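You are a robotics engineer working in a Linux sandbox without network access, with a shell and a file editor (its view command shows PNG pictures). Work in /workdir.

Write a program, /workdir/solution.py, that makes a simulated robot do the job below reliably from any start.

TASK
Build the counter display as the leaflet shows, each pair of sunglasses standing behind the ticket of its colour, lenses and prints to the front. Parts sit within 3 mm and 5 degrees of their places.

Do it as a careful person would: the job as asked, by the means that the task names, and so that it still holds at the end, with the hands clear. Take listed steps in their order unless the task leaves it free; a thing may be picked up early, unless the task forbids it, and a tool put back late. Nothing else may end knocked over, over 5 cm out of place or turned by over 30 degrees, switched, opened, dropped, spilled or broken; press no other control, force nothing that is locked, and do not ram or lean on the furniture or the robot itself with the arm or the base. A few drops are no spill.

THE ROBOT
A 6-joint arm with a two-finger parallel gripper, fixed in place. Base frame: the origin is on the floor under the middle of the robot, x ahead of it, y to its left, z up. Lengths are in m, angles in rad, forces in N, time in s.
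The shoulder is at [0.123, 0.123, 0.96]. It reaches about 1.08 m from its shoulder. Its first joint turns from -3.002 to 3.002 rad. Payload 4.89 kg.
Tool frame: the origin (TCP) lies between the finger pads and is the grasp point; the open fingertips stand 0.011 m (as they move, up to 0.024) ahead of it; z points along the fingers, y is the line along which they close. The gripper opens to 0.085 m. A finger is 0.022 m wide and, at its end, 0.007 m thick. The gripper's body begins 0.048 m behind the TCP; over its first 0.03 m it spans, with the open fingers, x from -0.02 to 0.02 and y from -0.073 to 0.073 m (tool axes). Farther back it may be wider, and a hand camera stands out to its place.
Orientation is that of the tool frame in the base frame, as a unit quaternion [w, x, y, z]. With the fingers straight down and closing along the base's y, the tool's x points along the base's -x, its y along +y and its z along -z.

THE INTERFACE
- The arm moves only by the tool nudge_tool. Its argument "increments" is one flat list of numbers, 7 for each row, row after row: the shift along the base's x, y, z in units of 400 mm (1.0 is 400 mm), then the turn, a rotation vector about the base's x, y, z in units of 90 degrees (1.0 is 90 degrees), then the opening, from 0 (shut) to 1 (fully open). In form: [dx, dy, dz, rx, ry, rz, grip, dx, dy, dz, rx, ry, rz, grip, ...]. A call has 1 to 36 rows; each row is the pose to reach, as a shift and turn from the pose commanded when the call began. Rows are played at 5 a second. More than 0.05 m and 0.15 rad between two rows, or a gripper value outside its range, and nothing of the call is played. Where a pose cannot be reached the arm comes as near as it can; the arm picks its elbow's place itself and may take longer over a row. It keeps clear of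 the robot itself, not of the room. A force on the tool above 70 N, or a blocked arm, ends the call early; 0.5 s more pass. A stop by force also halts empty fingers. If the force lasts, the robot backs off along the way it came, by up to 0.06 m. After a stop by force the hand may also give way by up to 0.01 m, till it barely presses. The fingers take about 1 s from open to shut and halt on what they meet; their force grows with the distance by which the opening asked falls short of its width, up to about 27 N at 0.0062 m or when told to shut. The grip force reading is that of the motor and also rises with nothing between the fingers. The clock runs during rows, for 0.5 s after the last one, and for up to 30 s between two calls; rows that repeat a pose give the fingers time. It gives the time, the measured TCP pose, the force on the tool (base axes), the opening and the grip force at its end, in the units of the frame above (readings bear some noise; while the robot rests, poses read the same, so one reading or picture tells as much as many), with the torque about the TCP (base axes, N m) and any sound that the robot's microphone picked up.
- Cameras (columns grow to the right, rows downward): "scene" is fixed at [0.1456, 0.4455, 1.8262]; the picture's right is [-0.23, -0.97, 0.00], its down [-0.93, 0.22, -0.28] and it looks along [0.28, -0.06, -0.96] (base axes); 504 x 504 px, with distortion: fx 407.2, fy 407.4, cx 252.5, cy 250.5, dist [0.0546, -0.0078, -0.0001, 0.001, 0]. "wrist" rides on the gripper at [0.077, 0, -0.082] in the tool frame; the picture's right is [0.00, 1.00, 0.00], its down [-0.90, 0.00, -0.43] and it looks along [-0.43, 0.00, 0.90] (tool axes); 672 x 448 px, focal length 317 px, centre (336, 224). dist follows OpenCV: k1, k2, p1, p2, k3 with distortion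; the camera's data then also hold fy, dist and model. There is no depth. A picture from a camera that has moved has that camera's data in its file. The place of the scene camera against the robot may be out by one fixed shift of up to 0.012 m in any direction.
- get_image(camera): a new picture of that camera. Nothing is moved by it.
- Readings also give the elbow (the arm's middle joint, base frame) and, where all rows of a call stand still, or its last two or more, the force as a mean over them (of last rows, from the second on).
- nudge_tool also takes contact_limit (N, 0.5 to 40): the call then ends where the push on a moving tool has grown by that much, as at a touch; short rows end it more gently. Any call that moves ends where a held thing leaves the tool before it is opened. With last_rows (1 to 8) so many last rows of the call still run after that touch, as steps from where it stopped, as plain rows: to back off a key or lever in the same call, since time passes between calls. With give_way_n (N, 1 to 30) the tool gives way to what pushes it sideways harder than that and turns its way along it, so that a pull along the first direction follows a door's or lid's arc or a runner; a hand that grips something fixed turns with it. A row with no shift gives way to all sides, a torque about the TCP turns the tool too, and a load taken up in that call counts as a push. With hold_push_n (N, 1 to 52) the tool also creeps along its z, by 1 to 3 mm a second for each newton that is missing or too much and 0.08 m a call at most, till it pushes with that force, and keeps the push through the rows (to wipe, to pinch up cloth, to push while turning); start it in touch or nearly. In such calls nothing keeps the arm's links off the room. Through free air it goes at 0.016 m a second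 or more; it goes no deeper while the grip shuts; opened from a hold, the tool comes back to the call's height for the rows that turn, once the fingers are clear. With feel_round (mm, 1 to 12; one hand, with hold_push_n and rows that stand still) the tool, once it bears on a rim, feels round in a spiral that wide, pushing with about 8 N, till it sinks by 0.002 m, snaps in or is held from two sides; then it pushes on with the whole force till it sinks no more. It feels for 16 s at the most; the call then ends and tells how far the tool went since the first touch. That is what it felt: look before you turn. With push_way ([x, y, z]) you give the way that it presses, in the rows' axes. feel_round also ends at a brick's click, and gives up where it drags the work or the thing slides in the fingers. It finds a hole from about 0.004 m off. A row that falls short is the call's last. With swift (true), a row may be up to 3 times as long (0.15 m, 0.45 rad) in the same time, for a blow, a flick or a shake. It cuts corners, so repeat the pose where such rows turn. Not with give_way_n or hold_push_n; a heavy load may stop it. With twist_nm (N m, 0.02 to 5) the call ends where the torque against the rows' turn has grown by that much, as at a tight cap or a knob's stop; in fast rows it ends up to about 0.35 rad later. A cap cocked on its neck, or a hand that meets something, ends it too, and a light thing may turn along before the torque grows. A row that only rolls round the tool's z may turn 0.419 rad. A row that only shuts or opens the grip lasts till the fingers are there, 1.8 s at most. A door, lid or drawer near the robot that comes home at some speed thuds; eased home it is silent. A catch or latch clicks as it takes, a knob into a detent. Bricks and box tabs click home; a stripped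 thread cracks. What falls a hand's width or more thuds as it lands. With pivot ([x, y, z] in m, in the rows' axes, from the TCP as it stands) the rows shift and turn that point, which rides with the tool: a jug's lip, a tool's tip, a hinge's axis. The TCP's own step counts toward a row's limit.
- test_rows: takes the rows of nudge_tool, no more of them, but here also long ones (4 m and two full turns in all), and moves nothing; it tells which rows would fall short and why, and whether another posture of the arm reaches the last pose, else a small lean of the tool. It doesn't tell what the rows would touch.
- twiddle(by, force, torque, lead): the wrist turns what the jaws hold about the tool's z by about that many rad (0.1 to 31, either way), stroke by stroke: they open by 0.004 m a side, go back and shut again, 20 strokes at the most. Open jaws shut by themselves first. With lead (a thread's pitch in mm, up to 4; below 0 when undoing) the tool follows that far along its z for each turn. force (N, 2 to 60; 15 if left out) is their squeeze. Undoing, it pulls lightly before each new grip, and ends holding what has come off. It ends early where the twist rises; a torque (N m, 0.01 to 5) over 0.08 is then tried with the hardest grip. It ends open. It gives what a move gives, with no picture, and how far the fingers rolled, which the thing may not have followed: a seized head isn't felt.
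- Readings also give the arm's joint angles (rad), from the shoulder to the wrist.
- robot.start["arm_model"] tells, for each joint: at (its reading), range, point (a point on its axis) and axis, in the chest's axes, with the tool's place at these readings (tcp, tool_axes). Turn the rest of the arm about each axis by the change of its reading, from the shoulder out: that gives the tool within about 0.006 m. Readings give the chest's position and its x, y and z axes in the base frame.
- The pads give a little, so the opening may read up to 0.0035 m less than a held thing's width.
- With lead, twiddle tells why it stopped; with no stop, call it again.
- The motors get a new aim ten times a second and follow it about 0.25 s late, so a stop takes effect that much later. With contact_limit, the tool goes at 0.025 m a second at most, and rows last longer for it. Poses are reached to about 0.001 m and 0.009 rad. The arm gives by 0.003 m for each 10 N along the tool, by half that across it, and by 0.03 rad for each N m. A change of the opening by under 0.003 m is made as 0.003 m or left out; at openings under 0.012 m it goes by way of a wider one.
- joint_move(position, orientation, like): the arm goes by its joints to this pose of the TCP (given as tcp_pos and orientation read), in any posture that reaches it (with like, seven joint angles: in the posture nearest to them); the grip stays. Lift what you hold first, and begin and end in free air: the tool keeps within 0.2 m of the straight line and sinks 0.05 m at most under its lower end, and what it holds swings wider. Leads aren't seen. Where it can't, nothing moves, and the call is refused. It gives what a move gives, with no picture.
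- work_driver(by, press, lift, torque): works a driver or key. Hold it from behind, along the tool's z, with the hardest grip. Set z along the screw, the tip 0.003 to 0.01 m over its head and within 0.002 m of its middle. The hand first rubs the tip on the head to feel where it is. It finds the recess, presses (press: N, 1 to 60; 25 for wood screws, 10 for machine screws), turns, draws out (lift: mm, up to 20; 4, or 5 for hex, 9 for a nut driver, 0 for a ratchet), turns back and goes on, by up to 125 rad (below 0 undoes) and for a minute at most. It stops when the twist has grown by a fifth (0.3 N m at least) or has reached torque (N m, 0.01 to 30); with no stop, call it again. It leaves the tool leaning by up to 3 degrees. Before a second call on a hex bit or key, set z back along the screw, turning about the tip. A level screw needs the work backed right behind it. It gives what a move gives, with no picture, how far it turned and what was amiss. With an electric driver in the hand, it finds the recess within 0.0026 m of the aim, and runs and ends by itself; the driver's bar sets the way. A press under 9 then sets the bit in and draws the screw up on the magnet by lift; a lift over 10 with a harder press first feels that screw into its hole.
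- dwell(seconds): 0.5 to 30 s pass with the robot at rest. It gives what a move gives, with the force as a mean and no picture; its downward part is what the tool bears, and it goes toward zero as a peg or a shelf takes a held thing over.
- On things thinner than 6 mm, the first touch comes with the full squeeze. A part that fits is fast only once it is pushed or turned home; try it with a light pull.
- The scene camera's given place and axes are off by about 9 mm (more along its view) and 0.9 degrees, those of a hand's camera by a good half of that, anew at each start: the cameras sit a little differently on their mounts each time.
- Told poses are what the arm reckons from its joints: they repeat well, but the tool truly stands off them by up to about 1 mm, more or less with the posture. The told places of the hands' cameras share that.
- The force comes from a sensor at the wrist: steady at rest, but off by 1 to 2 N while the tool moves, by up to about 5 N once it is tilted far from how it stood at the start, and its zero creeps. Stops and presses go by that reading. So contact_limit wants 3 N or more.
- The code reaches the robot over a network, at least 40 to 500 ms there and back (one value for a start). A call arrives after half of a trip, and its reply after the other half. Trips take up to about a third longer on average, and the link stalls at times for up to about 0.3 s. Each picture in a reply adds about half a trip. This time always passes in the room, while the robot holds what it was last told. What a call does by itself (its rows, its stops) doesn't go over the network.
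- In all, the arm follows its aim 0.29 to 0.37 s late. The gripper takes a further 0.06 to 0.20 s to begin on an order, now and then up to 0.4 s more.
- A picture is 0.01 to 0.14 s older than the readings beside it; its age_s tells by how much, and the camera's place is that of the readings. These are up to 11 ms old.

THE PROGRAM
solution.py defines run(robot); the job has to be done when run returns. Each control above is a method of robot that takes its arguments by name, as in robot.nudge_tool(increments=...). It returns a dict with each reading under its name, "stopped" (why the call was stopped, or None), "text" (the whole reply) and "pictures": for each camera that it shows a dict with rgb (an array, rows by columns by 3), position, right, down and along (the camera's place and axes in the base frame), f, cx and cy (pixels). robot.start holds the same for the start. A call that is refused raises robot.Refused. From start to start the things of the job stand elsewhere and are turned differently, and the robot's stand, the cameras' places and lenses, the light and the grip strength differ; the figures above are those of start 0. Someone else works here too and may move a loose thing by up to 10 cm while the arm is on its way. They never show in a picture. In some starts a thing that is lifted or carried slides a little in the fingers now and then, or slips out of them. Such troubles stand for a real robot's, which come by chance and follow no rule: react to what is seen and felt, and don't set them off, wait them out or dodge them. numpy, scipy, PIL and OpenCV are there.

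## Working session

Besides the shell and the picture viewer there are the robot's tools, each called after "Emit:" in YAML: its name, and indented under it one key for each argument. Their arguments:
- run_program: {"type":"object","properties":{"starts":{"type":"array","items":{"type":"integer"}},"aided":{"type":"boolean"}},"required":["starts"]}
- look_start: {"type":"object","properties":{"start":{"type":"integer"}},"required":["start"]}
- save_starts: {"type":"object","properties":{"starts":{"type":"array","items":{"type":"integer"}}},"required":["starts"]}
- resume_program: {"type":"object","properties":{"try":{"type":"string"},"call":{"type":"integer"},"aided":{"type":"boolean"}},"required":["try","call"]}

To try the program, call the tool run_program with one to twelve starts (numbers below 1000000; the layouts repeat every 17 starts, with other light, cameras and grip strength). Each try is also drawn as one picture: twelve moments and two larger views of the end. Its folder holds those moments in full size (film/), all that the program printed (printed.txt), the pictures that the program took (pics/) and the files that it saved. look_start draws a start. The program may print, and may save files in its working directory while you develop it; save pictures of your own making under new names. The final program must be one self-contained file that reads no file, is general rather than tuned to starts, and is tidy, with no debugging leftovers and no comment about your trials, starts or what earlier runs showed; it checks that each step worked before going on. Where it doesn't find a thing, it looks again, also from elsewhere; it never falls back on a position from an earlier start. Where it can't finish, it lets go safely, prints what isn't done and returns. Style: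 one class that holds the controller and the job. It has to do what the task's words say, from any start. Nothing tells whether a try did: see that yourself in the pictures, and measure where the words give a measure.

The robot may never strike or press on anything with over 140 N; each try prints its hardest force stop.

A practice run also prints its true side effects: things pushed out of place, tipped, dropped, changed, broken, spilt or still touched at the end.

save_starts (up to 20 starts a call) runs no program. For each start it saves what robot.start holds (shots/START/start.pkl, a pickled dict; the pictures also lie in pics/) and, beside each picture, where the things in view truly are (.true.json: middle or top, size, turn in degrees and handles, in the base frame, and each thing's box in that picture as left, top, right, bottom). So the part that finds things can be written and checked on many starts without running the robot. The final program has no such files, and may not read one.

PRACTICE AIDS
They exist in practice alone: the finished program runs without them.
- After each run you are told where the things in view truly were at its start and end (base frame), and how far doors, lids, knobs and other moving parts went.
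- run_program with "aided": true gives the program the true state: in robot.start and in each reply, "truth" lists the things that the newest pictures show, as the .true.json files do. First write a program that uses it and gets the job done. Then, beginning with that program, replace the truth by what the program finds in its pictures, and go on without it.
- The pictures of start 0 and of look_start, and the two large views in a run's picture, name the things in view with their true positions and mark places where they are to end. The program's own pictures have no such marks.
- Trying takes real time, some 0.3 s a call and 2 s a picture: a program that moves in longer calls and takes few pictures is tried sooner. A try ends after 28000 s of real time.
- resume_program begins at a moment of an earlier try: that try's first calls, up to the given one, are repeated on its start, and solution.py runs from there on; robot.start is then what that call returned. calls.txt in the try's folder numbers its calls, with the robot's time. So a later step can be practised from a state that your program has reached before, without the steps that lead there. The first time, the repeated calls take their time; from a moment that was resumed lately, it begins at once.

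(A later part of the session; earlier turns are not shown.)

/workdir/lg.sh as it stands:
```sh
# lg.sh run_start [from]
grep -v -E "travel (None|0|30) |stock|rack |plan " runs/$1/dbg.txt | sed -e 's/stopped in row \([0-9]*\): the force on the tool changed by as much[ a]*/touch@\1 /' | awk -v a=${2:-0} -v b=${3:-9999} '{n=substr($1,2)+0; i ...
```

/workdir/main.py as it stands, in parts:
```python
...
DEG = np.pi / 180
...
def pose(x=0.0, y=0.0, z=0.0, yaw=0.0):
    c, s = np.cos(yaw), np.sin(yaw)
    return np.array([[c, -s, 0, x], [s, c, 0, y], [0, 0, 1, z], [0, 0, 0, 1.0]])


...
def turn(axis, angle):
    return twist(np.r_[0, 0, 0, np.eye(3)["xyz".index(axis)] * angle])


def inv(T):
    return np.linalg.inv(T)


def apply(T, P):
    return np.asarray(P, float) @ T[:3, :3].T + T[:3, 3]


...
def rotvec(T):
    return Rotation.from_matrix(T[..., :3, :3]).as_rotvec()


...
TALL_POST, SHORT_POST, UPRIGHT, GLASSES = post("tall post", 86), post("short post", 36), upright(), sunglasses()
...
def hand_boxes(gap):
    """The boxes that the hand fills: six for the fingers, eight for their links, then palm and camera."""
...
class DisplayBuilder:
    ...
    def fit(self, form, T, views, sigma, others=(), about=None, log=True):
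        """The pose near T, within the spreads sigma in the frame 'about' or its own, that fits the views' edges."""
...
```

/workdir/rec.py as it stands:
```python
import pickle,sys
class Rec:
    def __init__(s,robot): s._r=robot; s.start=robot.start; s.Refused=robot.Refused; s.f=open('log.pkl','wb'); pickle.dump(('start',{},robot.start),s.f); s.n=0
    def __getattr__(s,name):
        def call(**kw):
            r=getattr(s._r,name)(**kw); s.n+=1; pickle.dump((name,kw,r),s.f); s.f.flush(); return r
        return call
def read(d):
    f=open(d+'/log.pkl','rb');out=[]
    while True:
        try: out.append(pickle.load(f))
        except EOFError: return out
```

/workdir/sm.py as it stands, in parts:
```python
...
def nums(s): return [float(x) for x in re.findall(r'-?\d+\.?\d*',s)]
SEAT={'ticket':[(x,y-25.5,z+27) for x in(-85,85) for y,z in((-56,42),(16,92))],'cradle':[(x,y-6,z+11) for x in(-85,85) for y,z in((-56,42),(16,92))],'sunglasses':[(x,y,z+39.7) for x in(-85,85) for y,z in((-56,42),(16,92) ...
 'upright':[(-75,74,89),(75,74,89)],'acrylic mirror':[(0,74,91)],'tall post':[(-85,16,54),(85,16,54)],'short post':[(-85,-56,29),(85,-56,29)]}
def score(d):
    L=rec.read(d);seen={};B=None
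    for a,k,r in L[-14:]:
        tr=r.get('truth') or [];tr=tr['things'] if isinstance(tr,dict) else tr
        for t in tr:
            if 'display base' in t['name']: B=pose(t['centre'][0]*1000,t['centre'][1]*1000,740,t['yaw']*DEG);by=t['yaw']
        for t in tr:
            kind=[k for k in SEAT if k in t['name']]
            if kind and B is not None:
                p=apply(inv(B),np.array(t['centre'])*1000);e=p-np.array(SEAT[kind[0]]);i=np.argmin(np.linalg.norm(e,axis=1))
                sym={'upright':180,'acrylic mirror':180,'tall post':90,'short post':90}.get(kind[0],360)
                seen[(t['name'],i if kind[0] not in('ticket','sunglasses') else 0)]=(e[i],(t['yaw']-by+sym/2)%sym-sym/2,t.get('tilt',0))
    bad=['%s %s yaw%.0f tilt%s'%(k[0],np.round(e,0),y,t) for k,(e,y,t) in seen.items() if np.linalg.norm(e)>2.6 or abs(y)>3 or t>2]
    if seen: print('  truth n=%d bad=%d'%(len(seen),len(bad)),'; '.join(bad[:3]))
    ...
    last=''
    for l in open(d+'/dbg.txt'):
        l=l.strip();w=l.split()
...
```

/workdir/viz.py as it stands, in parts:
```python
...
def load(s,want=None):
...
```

View /workdir/v/a.png

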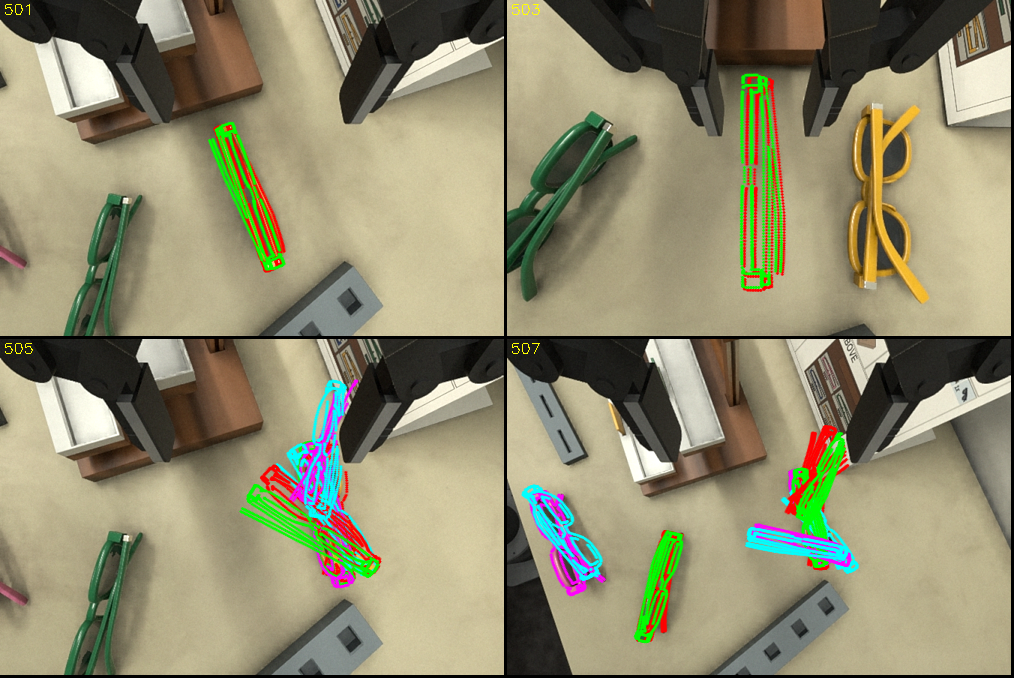

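```bash
cd /workdir; cat > ge.py <<'EOF'
import sys,glob,rec,numpy as np,re
from sm import *
np.set_printoptions(suppress=True,precision=1)
for d in [d for a in sys.argv[1:] for d in sorted(glob.glob('runs/'+a+'*'))]:
    L=rec.read(d);seen={};B=None
    for a,k,r in L[-14:]:
        tr=r.get('truth') or [];tr=tr['things'] if isinstance(tr,dict) else tr
        for t in tr:
            if 'display base' in t['name']: B=pose(t['centre'][0]*1000,t['centre'][1]*1000,740,t['yaw']*DEG);by=t['yaw']
        for t in tr:
            if 'sunglasses' in t['name'] and B is not None:
                p=apply(inv(B),np.array(t['centre'])*1000);e=p-np.array(SEAT['sunglasses']);i=np.argmin(np.linalg.norm(e,axis=1))
                seen[t['name'].split()[0]]=(e[i],(t['yaw']-by+180)%360-180)
    pl=[l for l in open(d+'/dbg.txt') if 'placed sunglasses' in l]
    print(d[5:]);
    for c in ('blue','yellow','pink','green'):
        if c in seen: print('   ',c,seen[c][0],'%.1f'%seen[c][1])
    for l in pl: print('      ',l.split()[0],l[l.index('(')-5:l.index(')')+1])
EOF
python3 ge.py 036 | head -90; python3 -c "
import rec
L=rec.read('runs/036_start73');tr=L[-1][2]['truth'];print([t for t in (tr['things'] if isinstance(tr,dict) else tr) if 'sung' in t['name']][:1])"
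```

```text
036_start72
    blue [-0.9  2.1  0.3] -2.0
    yellow [ 204.   117.9 -118.7] -7.0
    pink [0.9 0.9 0.3] -1.0
       #499 1255 (0.79 0.52 [-1.41 1.39 -0.24] [-0.08 0.07 -1.82])
       #567 1177 (0.56 0.42 [0.57 0.46 -0.45] [0.64 0.07 -1.23])
       #592 1113 (0.79 0.49 [0.82 0.72 0.08] [0.10 -0.03 -0.37])
       #598 1659 (0.75 0.48 [-0.50 1.27 -0.07] [-0.25 0.11 -1.86])
       #598 1435 (0.57 0.43 [0.97 0.89 -0.17] [0.67 0.07 -0.78])
       #598 1154 (0.66 0.47 [0.81 0.73 -0.01] [0.02 -0.09 -0.26])
036_start73
    blue [0.  2.  0.3] -2.0
    yellow [0.  0.  0.3] 0.0
    pink [1.  1.  0.3] -1.0
       #468 1249 (0.76 0.49 [-0.23 1.59 0.38] [-0.13 0.04 -1.71])
       #493 1146 (0.77 0.49 [0.54 0.71 0.78] [0.52 0.10 0.92])
       #519 1174 (0.75 0.45 [0.23 0.74 0.50] [0.32 0.06 -0.86])
       #545 1139 (0.78 0.48 [0.63 0.84 0.60] [-0.19 0.01 0.52])
       #551 1699 (0.72 0.48 [0.43 1.59 0.52] [-0.19 0.05 -1.84])
       #551 1722 (0.68 0.47 [0.35 0.95 0.63] [0.56 0.14 0.85])
       #551 1386 (0.54 0.43 [0.59 0.60 0.86] [0.25 -0.01 -0.94])
       #551 1163 (0.60 0.44 [0.32 0.64 0.99] [-0.41 0.08 0.25])
036_start74
    blue [-0.6  1.6  0.3] -2.0
    yellow [-0.1  0.8  0.3] -1.0
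    pink [0.9 0.3 0.3] -1.0
       #461 1223 (0.81 0.50 [-1.02 1.92 -0.02] [-0.27 0.06 -1.76])
       #484 1260 (0.79 0.50 [0.07 0.73 -0.05] [-0.08 0.09 -1.31])
       #511 1138 (0.75 0.46 [0.55 1.00 -0.18] [-0.04 -0.00 -1.41])
       #537 1178 (0.79 0.50 [1.29 1.27 0.34] [0.09 0.05 0.40])
       #543 1691 (0.73 0.45 [-0.54 1.72 0.28] [-0.25 0.08 -1.95])
       #543 1693 (0.75 0.47 [-0.19 0.63 0.17] [-0.10 0.14 -1.30])
       #543 1429 (0.50 0.42 [0.30 1.64 -0.24] [-0.12 0.01 -1.68])
       #543 1180 (0.62 0.45 [0.86 1.01 0.28] [0.05 0.04 0.60])
036_start75
    blue [-0.1  0.2  0.3] -2.0
    yellow [1.  1.5 0.3] -1.0
    pink [ 0.4 -0.4  0.3] -1.0
       #464 1172 (0.79 0.49 [-0.82 0.13 0.83] [-0.13 0.09 -2.18])
       #488 1229 (0.75 0.48 [-0.17 -1.10 1.29] [0.58 0.02 -1.56])
       #514 1088 (0.71 0.44 [0.24 0.42 0.69] [0.14 0.00 -0.87])
       #537 1172 (0.71 0.48 [-0.11 1.30 0.55] [-0.03 -0.04 0.34])
       #543 1682 (0.66 0.46 [-0.71 0.38 0.38] [-0.34 0.08 -2.20])
       #543 1708 (0.73 0.46 [-0.13 0.56 0.65] [0.43 0.08 -1.39])
       #543 1393 (0.54 0.42 [0.32 -0.00 0.67] [0.43 -0.03 -0.83])
       #543 1178 (0.57 0.44 [-0.33 0.71 0.71] [0.08 0.04 0.45])
036_start76
    blue [-0.3  2.4  0.3] -2.0
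    yellow [-1.1  1.7  0.3] -2.0
    pink [0.1 1.5 0.3] -2.0
       #483 1255 (0.77 0.51 [2.29 0.29 0.01] [-0.20 0.08 -0.69])
       #509 1260 (0.78 0.49 [-0.71 1.88 0.00] [0.34 0.00 -1.98])
       #533 1138 (0.76 0.44 [-0.42 0.69 0.67] [0.26 0.01 -1.96])
       #556 1136 (0.79 0.49 [0.96 0.30 0.82] [0.12 0.00 0.34])
       #562 1683 (0.69 0.47 [2.83 0.26 0.34] [-0.26 0.04 -0.84])
       #562 1705 (0.71 0.46 [-1.25 1.79 0.44] [0.15 -0.04 -2.03])
       #562 1372 (0.54 0.43 [-0.14 1.06 0.77] [0.41 -0.02 -2.12])
       #562 1172 (0.61 0.45 [0.32 0.22 0.91] [0.28 0.03 0.20])
       #590 1128 (0.79 0.47 [-0.49 0.95 0.69] [-0.13 -0.01 -2.05])
036_start77
    blue [-0.6  1.2  0.3] -1.0
    yellow [ 0.1 -0.4  0.3] -2.0
    pink [0.6 0.8 0.3] -2.0
       #459 1246 (0.78 0.51 [-1.03 0.46 -0.10] [-0.11 0.07 -0.39])
       #483 1170 (0.75 0.48 [1.03 1.29 -0.42] [0.50 -0.03 -1.44])
       #510 1145 (0.75 0.44 [-0.09 1.67 -0.20] [0.30 -0.06 -1.54])
       #533 1165 (0.76 0.49 [-0.11 1.12 0.10] [-0.11 0.05 0.01])
       #539 1671 (0.70 0.47 [-0.55 0.34 0.19] [-0.35 0.08 -0.44])
       #539 1692 (0.73 0.46 [0.34 0.24 0.23] [0.19 -0.05 -1.46])
       #539 1441 (0.57 0.42 [0.15 1.08 0.38] [0.26 -0.03 -1.85])
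       #539 1167 (0.49 0.43 [-0.11 1.86 0.08] [-0.06 0.04 1.03])
[{'name': 'blue sunglasses', 'centre': [0.743, 0.123, 0.822], 'size': [0.144, 0.026, 0.047], 'yaw': -92.0, 'tilt': 0, 'foot_top_z': [0.798, 0.845]}]
```

```bash
cd /workdir; sh lg.sh 036_start72 189 225; sh lg.sh 036_start76 533 590 | grep -v "placed [^s]"
```

```text
#189 base 0.67 533 [-0.05 0.02 -0.01] 0.02
#189 placed tall post 482 (0.72 0.44 [0.42 -0.25 0.05] [-0.13 0.49 -0.25]) (0.72 0.44 [0.42 -0.25 0.05] [-0.13 0.49 -0.25])
#189 ===== short post None [-85.0 -56.0 6.00]
#191 grasp 6.11 [0.00 0.00 45.4] 0.00 38.0
#193 pregrasp 0.86 211 [-0.09 0.66 -0.03] [0.00 -0.00 0.50]
#196 gripped 16.0 16.0 [-0.40 0.60 -0.40] [-0.51 -0.82 -0.38]
#197 anchor 0.84 164 [-0.20 0.86 -0.01] -0.01
#199 held short post  (0.51 0.79 [-0.14 0.03 0.16] -0.01) 
#201 held short post  (0.62 0.80 [-0.07 0.01 -0.02] -0.01) 
#203 held short post  (0.65 0.85 [-0.05 0.02 -0.00] -0.01) 
#203 base 0.85 160 [0.76 0.68 0.28] -0.03
#205 align [0.19 0.06 -0.14]
#206   move touch@10 [-0.21 -0.14 20.7] gap 16.0 F [-0.50 0.10 0.10] ()
#206 push on 14.7 [-0.26 0.05]
#207   move touch@7 [0.00 0.00 20.7] gap 16.0 F [-0.80 0.60 0.30] ()
#207 push on 14.7 [-0.26 0.05]
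#208   move touch@6 [-0.10 0.00 20.6] gap 16.0 F [-0.50 0.60 0.10] ()
#208 insert (0 0) 14.6 [-0.50 0.60 0.10] [-0.33 0.12 14.6]
#210 held short post J (0.60 0.90 [-0.45 -0.02 0.16] -1.18) 
#212 held short post J (0.62 0.91 [-0.43 -0.00 0.15] -1.16) 
#214 held short post  (0.64 0.76 [-0.06 -0.02 -0.01] -0.01) 
#216 held short post  (0.65 0.82 [-0.04 0.00 -0.02] -0.02) 
#216 base 0.87 167 [0.01 -0.17 0.39] 0.04
#218 align [0.13 0.24 -0.21]
#219   move touch@11 [-0.77 0.14 20.0] gap 16.0 F [-0.30 0.30 0.00] ()
#219 push on 14.0 [-0.48 0.64]
#220   move touch@7 [-0.20 0.00 19.8] gap 16.0 F [-0.80 0.50 -0.20] ()
#220 push on 13.8 [-0.63 0.78]
#221   move touch@7 [-0.10 0.00 19.8] gap 16.0 F [-1.00 0.20 -0.20] ()
#221 insert (0 0) 13.8 [-1.00 0.20 -0.20] [-0.70 0.84 13.8]
#223 held short post J (0.61 0.90 [-0.44 -0.01 0.15] -1.22) 
#224 align [-0.05 0.22 0.39]
#225   move touch@9 [-0.75 -0.38 20.4] gap 16.0 F [-1.10 0.80 0.30] ()
#225 push on 14.4 [1.20 -0.03]
#533 base 0.98 127 [0.96 0.27 -0.39] 0.01
#533 placed sunglasses 1138 (0.76 0.44 [-0.42 0.69 0.67] [0.26 0.01 -1.96]) (0.76 0.45 [-0.43 0.78 0.82] [0.63 0.06 -1.95])
#533 ===== sunglasses green [85.0 16.0 108.0]
#535 grasp 10.5 [31.3 -0.29 51.5] 24.0 47.4
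#537 pregrasp 0.85 638 [-0.34 0.01 0.05] [0.00 -0.00 -0.15]
#540 gripped 25.2 25.4 [1.40 0.40 0.10] [-0.28 0.20 -0.43]
#541 anchor 0.77 541 [-0.24 0.44 -0.02] 0.04
#543 held sunglasses  (0.36 0.73 [0.04 0.07 -0.01] -0.03) 
#545 held sunglasses  (0.35 0.72 [-0.01 -0.04 -0.08] -0.04) 
#547 held sunglasses  (0.38 0.72 [-0.00 -0.03 -0.14] -0.04) 
#547 base 1.00 44 [-0.77 -0.50 -0.06] 0.07
#547 carrier cradle 0.84 272 [-0.61 0.01 0.29] [-0.06 0.03 0.16]
#549 align [0.33 -0.06 0.11]
#550 insert (0 0) 1.41 [0.60 0.80 -1.10] [0.21 -0.41 1.45]
#556 base 0.96 134 [-0.66 -0.27 -0.08] 0.01
#556 placed sunglasses 1136 (0.79 0.49 [0.96 0.30 0.82] [0.12 0.00 0.34]) (0.77 0.48 [0.97 0.27 0.96] [0.21 0.09 0.39])
#562 base 0.80 505 [0.38 0.42 -0.18] -0.02
#562 placed sunglasses 1683 (0.69 0.47 [2.83 0.26 0.34] [-0.26 0.04 -0.84]) (0.69 0.46 [2.88 0.27 0.50] [-0.16 -0.18 -0.87])
#562 NOTE final sunglasses blue [-85.0 -56.0]
#562 placed sunglasses 1705 (0.71 0.46 [-1.25 1.79 0.44] [0.15 -0.04 -2.03]) (0.70 0.46 [-1.25 1.77 0.58] [0.29 -0.19 -2.10])
#562 placed sunglasses 1372 (0.54 0.43 [-0.14 1.06 0.77] [0.41 -0.02 -2.12]) (0.56 0.43 [-0.13 1.11 0.98] [1.02 -0.21 -2.28])
#562 placed sunglasses 1172 (0.61 0.45 [0.32 0.22 0.91] [0.28 0.03 0.20]) (0.60 0.45 [0.48 0.13 1.07] [0.35 0.15 0.22])
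#562 ===== sunglasses blue [-85.0 -56.0 58.0]
#569 base 0.86 398 [-0.05 -0.32 -0.33] -0.07
#569 NOTE recover (0.73 0.58 1872 base [-0.04 -0.06 0.35] [-0.00 0.00 1.00]) (0.73 0.51 1894 None [-0.02 -0.15 0.75] [0.00 0.00 1.00]) (0.73 0.50 1879 base [-0.03 -0.17 0
#569 grasp 32.8 [-31.4 -2.21 51.7] 24.0 29.6
#571 pregrasp 0.80 607 [-0.16 -0.21 0.15] [0.01 0.02 0.05]
#574 gripped 22.1 21.6 [-0.40 0.60 2.00] [-0.03 0.59 -0.39]
#575 anchor 0.80 485 [-0.20 -0.19 0.02] -0.04
#577 held sunglasses  (0.38 0.84 [0.02 0.00 -0.07] -0.00) 
#579 held sunglasses  (0.40 0.84 [0.01 -0.01 -0.05] 0.01) 
#581 held sunglasses  (0.42 0.84 [-0.08 0.01 0.09] -0.02) 
#581 base 0.88 81 [0.49 0.26 0.18] 0.05
#581 carrier cradle 0.81 275 [-0.51 0.45 0.52] [0.53 -0.15 -0.03]
#583 align [-0.01 0.31 -0.41]
#584 insert (0 0) 2.69 [-0.20 0.60 0.90] [0.12 -0.15 2.69]
#590 base 0.79 164 [-0.02 0.37 0.30] 0.06
#590 placed sunglasses 1128 (0.79 0.47 [-0.49 0.95 0.69] [-0.13 -0.01 -2.05]) (0.78 0.48 [-0.50 0.93 0.78] [-0.15 0.01 -2.05])
```

```bash
cd /workdir; cat > y1.py <<'EOF'
from viz import *
import re
for d in sorted(glob.glob('runs/'+sys.argv[1]+'*')):
    lines=open(d+'/dbg.txt').read().split('\n');ns=[];cur=None
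    for l in lines:
        if '=====' in l: cur=l.split()[3] if 'sunglasses' in l else None
        if cur and ' grasp ' in l: gx=l.split()[3]
        if cur and (' anchor ' in l or ' held ' in l): ns.append((int(l.split()[0][1:]),cur,gx))
    c,V,F,L=load(d,{n for n,*_ in ns});print(d);last=None
    for n,col,gx in ns:
        f=[f for f in F if f['n']==n and f['form']=='sunglasses'][-1];v=V[n];v.hand=hand_boxes(25)[:14]
        T=f['T'];about=v.tool@pose(z=15)
        about=about@turn('y',np.arctan2(-about[2,0],-about[2,2]))
        a=c.fit(GLASSES,T,[v],(0.6,0.5,0.3,0.003,0.002,0.003),(),about)
        b=c.fit(GLASSES,T,[v],(0.6,0.5,0.3,0.02,0.002,0.03),(),about)
        e=inv(T)@b.T
        if col!=last: print();print('  ',col,gx,end=' ')
        last=col
        print('| %.2f>%.2f y%.1f roll%.1f yaw%.1f'%(a.good,b.good,(e@[0,0,23,1])[1],*np.degrees(rotvec(e))[[0,2]]),end=' ')
    print()
EOF
python3 y1.py 036_start7 2>&1 | head -50
```

```text
runs/036_start72

   blue [-29.0 | 0.83>0.82 y-0.5 roll0.3 yaw-0.6 | 0.76>0.75 y-0.2 roll-0.1 yaw-0.3 | 0.64>0.74 y-0.1 roll1.3 yaw-0.3 | 0.73>0.75 y-0.1 roll1.4 yaw-0.4 
   pink [-31.4 | 0.76>0.78 y0.0 roll0.1 yaw-0.3 | 0.79>0.79 y-0.1 roll-0.1 yaw-0.0 | 0.77>0.78 y-0.1 roll-0.3 yaw-0.0 | 0.78>0.80 y-0.1 roll-0.3 yaw-0.0 
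   green [31.3 | 0.75>0.74 y-0.0 roll-0.1 yaw-0.0 | 0.73>0.74 y-0.1 roll-0.4 yaw0.0 | 0.71>0.73 y-0.1 roll-0.5 yaw0.0 | 0.69>0.70 y-0.1 roll-0.4 yaw-0.0 
runs/036_start73

   blue [-29.0 | 0.77>0.76 y0.1 roll-0.1 yaw-0.2 | 0.72>0.74 y0.2 roll-0.0 yaw-0.3 | 0.75>0.80 y0.3 roll1.1 yaw0.0 | 0.77>0.77 y-0.0 roll-0.0 yaw-0.0 
   yellow [29.0 | 0.77>0.76 y-0.1 roll-0.2 yaw-0.0 | 0.78>0.77 y-0.1 roll-0.3 yaw0.0 | 0.66>0.70 y-0.2 roll-1.1 yaw0.0 | 0.74>0.75 y-0.2 roll-1.0 yaw0.0 
   pink [-31.4 | 0.83>0.82 y-0.0 roll-0.1 yaw-0.0 | 0.84>0.84 y0.0 roll0.0 yaw0.0 | 0.83>0.81 y-0.1 roll-0.4 yaw-0.0 | 0.82>0.83 y-0.1 roll-0.5 yaw-0.0 
   green [31.3 | 0.75>0.77 y0.0 roll-0.1 yaw-0.0 | 0.76>0.78 y-0.0 roll-0.2 yaw-0.0 | 0.77>0.75 y0.0 roll-0.2 yaw-0.0 | 0.73>0.76 y-0.2 roll-0.9 yaw0.0 
runs/036_start74

   blue [-31.4 | 0.81>0.80 y0.0 roll0.8 yaw-0.1 | 0.80>0.78 y0.0 roll0.2 yaw-0.0 | 0.84>0.79 y0.2 roll0.6 yaw-0.0 | 0.78>0.77 y0.4 roll2.0 yaw-0.1 
   yellow [-31.4 | 0.76>0.76 y0.0 roll0.1 yaw-0.1 | 0.79>0.79 y-0.0 roll-0.1 yaw-0.0 | 0.75>0.74 y0.5 roll1.9 yaw0.0 | 0.75>0.74 y0.1 roll0.4 yaw-0.0 
   pink [-31.4 | 0.76>0.78 y0.0 roll0.3 yaw-0.1 | 0.74>0.75 y0.1 roll0.3 yaw0.0 | 0.80>0.79 y-0.0 roll-0.1 yaw-0.0 | 0.79>0.79 y-0.0 roll-0.0 yaw-0.0 
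   green [31.3 | 0.73>0.73 y0.0 roll0.2 yaw-0.0 | 0.74>0.75 y-0.1 roll-0.3 yaw0.0 | 0.73>0.75 y-0.0 roll-0.3 yaw-0.0 | 0.75>0.74 y-0.1 roll-0.5 yaw-0.0 
runs/036_start75

   blue [-31.4 | 0.77>0.76 y0.1 roll0.5 yaw-0.0 | 0.76>0.75 y0.1 roll0.4 yaw0.0 | 0.80>0.80 y0.0 roll0.2 yaw-0.0 | 0.83>0.81 y0.1 roll0.3 yaw-0.0 
   yellow [-31.4 | 0.72>0.72 y0.0 roll0.2 yaw-0.1 | 0.78>0.78 y0.0 roll0.0 yaw-0.0 | 0.71>0.72 y-0.0 roll-0.2 yaw-0.0 | 0.76>0.75 y-0.0 roll-0.1 yaw-0.1 
   pink [-31.4 | 0.78>0.77 y-0.0 roll0.2 yaw-0.1 | 0.81>0.81 y0.0 roll0.1 yaw-0.0 | 0.83>0.83 y-0.0 roll-0.1 yaw-0.0 | 0.78>0.79 y0.0 roll0.0 yaw0.0 
   green [31.3 | 0.74>0.72 y-0.0 roll-0.4 yaw-0.0 | 0.67>0.68 y-0.1 roll-0.6 yaw0.0 | 0.66>0.66 y-0.2 roll-0.7 yaw0.0 | 0.69>0.69 y0.0 roll-0.0 yaw-0.0 
runs/036_start76

   blue [-29.0 | 0.82>0.81 y0.1 roll0.3 yaw-0.1 | 0.79>0.78 y0.0 roll0.0 yaw-0.0 | 0.65>0.64 y-0.0 roll-0.1 yaw-0.1 | 0.61>0.62 y-0.1 roll0.1 yaw-0.3 
   yellow [-31.4 | 0.79>0.77 y0.0 roll0.4 yaw-0.1 | 0.79>0.79 y0.0 roll0.0 yaw-0.0 | 0.77>0.77 y-0.1 roll-0.3 yaw-0.1 | 0.78>0.78 y0.0 roll-0.1 yaw-0.1 
   pink [-31.4 | 0.83>0.82 y-0.1 roll-0.2 yaw-0.1 | 0.82>0.82 y-0.0 roll0.0 yaw-0.0 | 0.82>0.82 y-0.0 roll0.1 yaw-0.0 | 0.83>0.83 y0.0 roll0.2 yaw-0.0 
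   green [31.3 | 0.78>0.77 y-0.0 roll-0.2 yaw-0.0 | 0.75>0.78 y-0.1 roll-0.3 yaw0.0 | 0.73>0.75 y-0.1 roll-0.7 yaw0.0 | 0.75>0.77 y-0.1 roll-0.5 yaw0.0 
   blue [-31.4 | 0.82>0.82 y-0.0 roll0.1 yaw-0.1 | 0.84>0.85 y-0.0 roll0.1 yaw-0.0 | 0.84>0.84 y-0.0 roll0.0 yaw-0.0 | 0.84>0.85 y-0.0 roll0.1 yaw-0.0 
runs/036_start77

   blue [-29.0 | 0.75>0.75 y0.0 roll-0.0 yaw-0.1 | 0.76>0.76 y0.1 roll0.1 yaw-0.1 | 0.74>0.73 y0.0 roll0.0 yaw-0.0 | 0.71>0.75 y-0.0 roll-0.5 yaw-0.0 
   yellow [-29.0 | 0.76>0.77 y-0.0 roll0.0 yaw-0.0 | 0.82>0.82 y0.0 roll0.1 yaw0.0 | 0.77>0.75 y0.1 roll0.3 yaw0.0 | 0.81>0.81 y0.0 roll0.1 yaw0.0 
   pink [-31.4 | 0.75>0.76 y-0.1 roll-0.3 yaw-0.0 | 0.70>0.73 y-0.1 roll-0.5 yaw-0.0 | 0.80>0.81 y-0.1 roll-0.3 yaw-0.0 | 0.78>0.77 y-0.1 roll-0.3 yaw-0.0 
   green [31.3 | 0.79>0.79 y-0.1 roll-0.3 yaw-0.0 | 0.73>0.74 y-0.0 roll-0.0 yaw0.0 | 0.74>0.75 y-0.0 roll-0.2 yaw0.0 | 0.73>0.72 y-0.0 roll-0.2 yaw-0.0 
```

```bash
cd /workdir; sh lg.sh 036_start72 225 245 | grep -v -E "move|push on" | head -12; sh lg.sh 036_start76 460 483
```

```text
#227 insert (1.20 0) 14.5 [-0.80 0.60 -0.30] [1.28 -0.10 14.3]
#229 held short post J (0.62 0.92 [-0.45 -0.00 0.16] -1.18) 
#230 align [0.00 0.26 0.18]
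#231 insert (-1.20 0) 0.39 [-0.30 0.80 -0.20] [-0.11 0.65 0.21]
#236 base 0.67 380 [1.11 0.38 -1.28] -0.09
#236 placed short post 349 (0.64 0.54 [-1.62 -0.76 0.03] [-0.11 -0.09 -0.14]) (0.64 0.54 [-1.62 -0.76 0.03] [-0.11 -0.09 -0.14])
#236 ===== short post None [85.0 -56.0 6.00]
#238 grasp 12.0 [-4.26 0.00 44.8] 16.0 38.0
#240 pregrasp 0.71 225 [0.14 -0.61 -0.11] [-0.00 -0.00 -0.35]
#243 gripped 16.0 16.0 [-0.10 -0.70 -0.40] [-0.55 -0.60 0.20]
#244 anchor 0.64 127 [-0.15 0.31 0.00] -0.00
#461 grasp 15.6 [-29.0 -2.21 52.5] 16.0 43.6
#463 pregrasp 0.87 795 [0.18 0.11 0.11] [0.00 -0.00 0.02]
#466 gripped 22.1 21.6 [0.30 1.30 0.70] [-0.24 0.53 -0.51]
#467 anchor 0.84 741 [0.09 -0.02 0.07] 0.04
#469 held sunglasses  (0.39 0.80 [-0.00 -0.12 -0.30] -0.02) 
#469 travel 70 0 1.50 [24.7 10.9]
#471 held sunglasses  (0.25 0.60 [0.48 -0.66 -0.35] 0.13) 
#473 held sunglasses  (0.21 0.55 [0.13 -0.70 -0.01] 0.06) (0.27 0.71 [1.17 -0.52 7.06] -3.44) 
#473 base 0.64 14 [0.00 -0.19 0.00] 0.06
#473 carrier cradle 0.96 156 [-0.64 0.52 0.42] [0.58 -0.01 -0.19]
#475 align [-0.33 0.24 0.30]
#476 align [-0.13 0.24 0.00]
#477 insert (0 0) 2.00 [0.00 0.90 1.60] [-0.37 0.40 2.00]
#483 base 0.91 138 [0.38 -0.15 0.57] -0.10
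#483 placed cradle 737 (0.88 0.68 [-0.60 0.48 0.15] [0.87 -0.07 0.00]) (0.88 0.68 [-0.60 0.48 0.15] [0.87 -0.07 0.00])
#483 placed sunglasses 1255 (0.77 0.51 [2.29 0.29 0.01] [-0.20 0.08 -0.69]) (0.78 0.50 [2.32 0.27 -0.01] [-0.29 0.24 -0.66])
#483 ===== sunglasses yellow [85.0 -56.0 58.0]
#483 travel 70 0 6.21 [50.3 60.0]
```

```bash
cd /workdir; grep -h "held " runs/0{19,22,31,36}*/dbg.txt | grep -E "\) \(" | grep -v SLID | cut -c1-150 | head -60; cat hset.py | head -40
```

```text
#371 held ticket  (0.31 0.84 [-0.01 -0.01 0.14] -0.03) (0.34 0.80 [0.06 -0.14 4.14] -8.58) 
#500 held sunglasses  (0.33 0.81 [0.16 0.10 -0.44] 0.10) (0.37 0.82 [0.25 0.10 -0.59] 0.21) 
#459 held sunglasses  (0.38 0.77 [-0.06 -0.09 -0.18] -0.00) (0.42 0.76 [0.43 -0.08 -0.42] -0.73) 
#484 held sunglasses  (0.38 0.73 [-0.13 -0.09 -0.15] 0.05) (0.43 0.75 [-0.44 -0.10 0.07] 0.56) 
#505 held sunglasses  (0.37 0.78 [0.15 -0.08 -0.76] 0.07) (0.43 0.78 [0.08 -0.08 -0.73] 0.06) 
#302 held cradle  (0.47 0.73 [0.09 -0.04 0.16] 0.25) (0.54 0.72 [-0.27 0.08 -0.23] 0.47) 
#306 held cradle  (0.54 0.77 [0.03 0.01 -0.03] 0.01) (0.59 0.88 [0.11 0.30 -0.60] -0.79) 
#429 held ticket  (0.29 1.00 [-0.09 -0.08 -0.59] 0.06) (0.34 1.00 [-0.16 -0.09 0.50] -0.01) 
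#595 held sunglasses  (0.25 0.56 [0.08 -0.11 -1.05] -0.09) (0.30 0.61 [-0.38 -0.17 -0.05] 4.67) 
#597 held sunglasses  (0.24 0.62 [-0.01 -0.06 -0.94] 0.05) (0.29 0.63 [-0.32 -0.10 -0.07] 4.67) 
#604 held sunglasses J (0.21 0.59 [0.41 0.35 -1.12] 0.21) (0.29 0.59 [-0.40 -0.10 -0.06] 4.64) 
#608 held sunglasses  (0.25 0.65 [0.00 -0.14 -0.95] 0.08) (0.29 0.67 [-0.38 -0.02 -0.03] 4.62) 
#537 held sunglasses  (0.36 0.69 [-0.02 -0.05 -0.23] 0.11) (0.40 0.70 [0.11 -0.05 -0.32] 0.19) 
#435 held sunglasses  (0.42 0.81 [0.07 0.02 -0.07] 0.02) (0.46 0.82 [0.15 0.03 -0.12] 0.05) 
#485 held sunglasses  (0.37 0.81 [0.23 -0.07 -0.36] 0.08) (0.41 0.81 [0.58 -0.03 -0.56] 0.24) 
#286 held cradle  (0.51 0.83 [-0.28 0.02 0.04] 0.01) (0.56 0.81 [0.03 0.04 0.31] -0.18) 
#438 held sunglasses  (0.44 0.77 [-0.02 0.01 -0.19] 0.03) (0.50 0.77 [-0.14 0.01 -0.12] 0.23) 
#124 held header  (0.46 0.90 [-0.00 0.02 0.42] 0.06) (0.51 0.75 [-0.00 0.27 3.32] -0.07) 
#131 held header J (0.51 0.59 [0.01 0.23 1.62] -0.16) (0.58 0.99 [-0.10 -0.03 5.76] 0.87) 
#133 held header  (0.47 0.69 [0.00 0.46 2.62] -0.16) (0.55 0.99 [-0.01 -0.15 6.35] -0.11) 
#142 held header J (0.50 0.54 [0.01 0.27 1.62] -0.32) (0.57 0.99 [0.12 -0.03 5.56] 0.55) 
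#144 held header J (0.55 0.71 [-0.04 0.58 1.84] -1.87) (0.61 0.97 [0.00 -0.02 5.54] 0.45) 
#146 held header  (0.51 0.75 [0.02 0.33 3.24] -0.21) (0.56 0.99 [-0.01 -0.15 6.37] -0.12) 
#148 held header  (0.50 0.73 [-0.00 0.41 2.77] -0.15) (0.54 0.94 [0.00 0.07 4.94] 0.05) 
#275 held cradle  (0.36 0.44 [0.23 0.58 2.14] -0.24) (0.42 0.52 [0.11 0.49 15.4] -0.28) 
#124 held header  (0.57 0.84 [0.00 0.04 0.67] -0.05) (0.60 0.75 [0.00 0.03 2.82] 0.02) 
#126 held header  (0.50 0.92 [-0.00 0.02 0.69] -0.05) (0.53 0.78 [0.00 0.04 2.72] 0.00) 
#174 held tall post  (0.69 0.78 [0.18 -0.06 0.64] 0.13) (0.75 0.80 [0.29 -0.04 2.17] 0.14) 
#176 held tall post  (0.72 0.68 [0.10 -0.00 0.44] 0.05) (0.79 0.67 [0.10 0.01 2.00] 0.08) 
#565 held sunglasses  (0.31 0.76 [0.04 -0.08 -0.01] 0.12) (0.35 0.78 [-0.13 -0.04 -1.03] -1.44) 
#597 held sunglasses  (0.31 0.71 [0.11 0.11 -0.26] -0.00) (0.38 0.70 [0.41 0.10 -0.47] 0.09) 
#533 held sunglasses  (0.37 0.69 [0.06 -0.10 -0.46] 0.12) (0.41 0.69 [-0.08 -0.10 -0.45] 0.12) 
#537 held sunglasses  (0.38 0.73 [0.07 -0.19 -0.48] 0.17) (0.41 0.73 [0.07 -0.19 -0.51] 0.20) 
#121 held header  (0.41 0.81 [0.10 -0.04 0.83] 0.08) (0.44 0.87 [-0.04 0.17 3.89] -0.13) 
#51 held upright  (0.38 0.47 [0.06 -0.36 -0.03] 0.04) (0.42 0.52 [0.00 -0.41 0.71] 2.29) 
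#291 held cradle J (0.56 0.90 [-0.14 -0.04 2.35] -0.30) (0.63 0.82 [0.47 -0.09 1.95] -1.05) 
#309 held cradle J (0.58 0.91 [-0.09 -0.04 2.32] -0.34) (0.63 0.82 [0.48 -0.08 1.95] -1.05) 
#316 held cradle J (0.58 0.89 [-0.10 -0.05 2.32] -0.34) (0.63 0.82 [0.48 -0.09 1.93] -1.07) 
#353 held cradle J (0.57 0.92 [-0.10 -0.04 2.34] -0.33) (0.62 0.81 [0.47 -0.10 1.94] -1.05) 
#360 held cradle J (0.58 0.92 [-0.08 -0.04 2.33] -0.32) (0.63 0.88 [0.49 -0.07 1.95] -0.97) 
#369 held cradle J (0.60 0.90 [-0.06 -0.04 2.31] -0.32) (0.63 0.83 [0.48 -0.08 1.95] -1.02) 
#388 held cradle J (0.60 0.90 [-0.08 -0.04 2.31] -0.32) (0.63 0.82 [0.48 -0.09 1.95] -1.04) 
#400 held cradle J (0.58 0.91 [-0.09 -0.03 2.33] -0.32) (0.64 0.82 [0.48 -0.09 1.93] -1.04) 
#412 held cradle J (0.56 0.88 [-0.09 -0.04 2.33] -0.34) (0.61 0.88 [-0.09 -0.04 2.37] -0.32) 
#550 held cradle  (0.59 0.93 [0.09 0.07 0.02] -0.09) (0.62 0.83 [0.12 -0.47 2.52] 1.72) 
#593 held ticket  (0.22 1.00 [-0.17 -0.07 -0.03] -0.03) (0.27 0.88 [0.11 -0.15 3.34] -8.58) 
#693 held sunglasses  (0.42 0.82 [0.22 -0.04 -0.37] -0.01) (0.47 0.82 [0.51 -0.02 -0.59] 0.06) 
#719 held sunglasses  (0.26 0.75 [0.11 -0.44 0.46] 0.03) (0.33 0.70 [-0.74 -0.43 6.86] -2.40) 
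#796 held sunglasses  (0.21 0.56 [-0.03 0.32 0.76] 0.01) (0.26 0.67 [-2.17 0.01 1.27] -5.89) 
#823 held sunglasses  (0.35 0.86 [0.17 0.21 -0.25] 0.04) (0.39 0.86 [0.27 0.20 -0.39] 0.10) 
#69 held upright  (0.52 0.86 [0.10 -0.01 -0.08] 0.12) (0.57 0.83 [0.33 -0.05 2.25] 0.37) 
#298 held cradle  (0.45 0.66 [-0.42 -0.04 0.21] -0.06) (0.51 0.63 [-0.39 0.13 0.03] 2.13) 
#300 held cradle  (0.48 0.72 [-0.41 -0.04 0.25] -0.12) (0.52 0.65 [-0.34 0.05 -0.11] 2.09) 
#395 held sunglasses  (0.43 0.80 [0.09 -0.13 -0.13] -0.03) (0.47 0.81 [0.18 -0.12 -0.19] -0.01) 
#652 held sunglasses  (0.37 0.68 [-0.16 -0.01 0.27] -0.06) (0.42 0.76 [-0.72 0.01 -0.72] 2.26) 
#820 held sunglasses  (0.42 0.78 [-0.06 0.02 -0.25] 0.02) (0.45 0.78 [-0.18 0.02 -0.19] 0.20) 
#822 held sunglasses  (0.30 0.64 [0.04 -0.46 0.12] -0.01) (0.33 0.74 [0.95 -0.44 3.07] 3.23) 
#858 held sunglasses  (0.24 0.71 [0.03 0.09 -0.17] -0.07) (0.31 0.76 [-0.79 0.06 0.57] 1.00) 
#864 held sunglasses J (0.30 0.75 [-0.20 0.11 0.85] 0.62) (0.34 0.77 [-1.14 0.11 1.05] 0.78) 
#866 held sunglasses J (0.32 0.72 [-0.01 0.04 0.66] 0.67) (0.36 0.75 [0.04 0.05 -0.63] 1.51) 
# data set of in-hand pictures: (run, n, form name, grip, width, view)
from viz import *
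import dbg
out=[]
for d in sys.argv[1:]:
    d='runs/'+d;c,V,F,L=load(d,set());gap=85;held={};k=0;force=0
    for n,(name,kw,res) in enumerate(L[1:],1):
        if name!='get_image':
            gap=res['finger_gap']*1000;shut=kw.get('increments',[1])[-1]==0
            if not shut:k+=1
        elif shut and gap>1 and kw['camera']=='wrist': held[n]=(k,gap)
    c,V,F,L=load(d,set(held));first={}
    for n,(k,gap) in held.items():
        fs=[f for f in F if f['n']==n and f['form'] not in('base','mouth') and not f['others']]
        if not fs or fs[0]['form'] not in FORMS: continue
        f=fs[0];v=V[n]
        if k not in first: first[k]=inv(v.tool)@f['T']
        out.append(dict(run=d,n=n,k=k,form=f['form'],grip=first[k],width=gap,eye=c.eye,rgb=v.rgb.astype(np.uint8),view={a:b for a,b in vars(v).items() if a not in('rgb','smooth')}))
pickle.dump(out,open('hset.pkl','wb'));print(len(out),[(o['n'],o['form'][:4]) for o in out])
```

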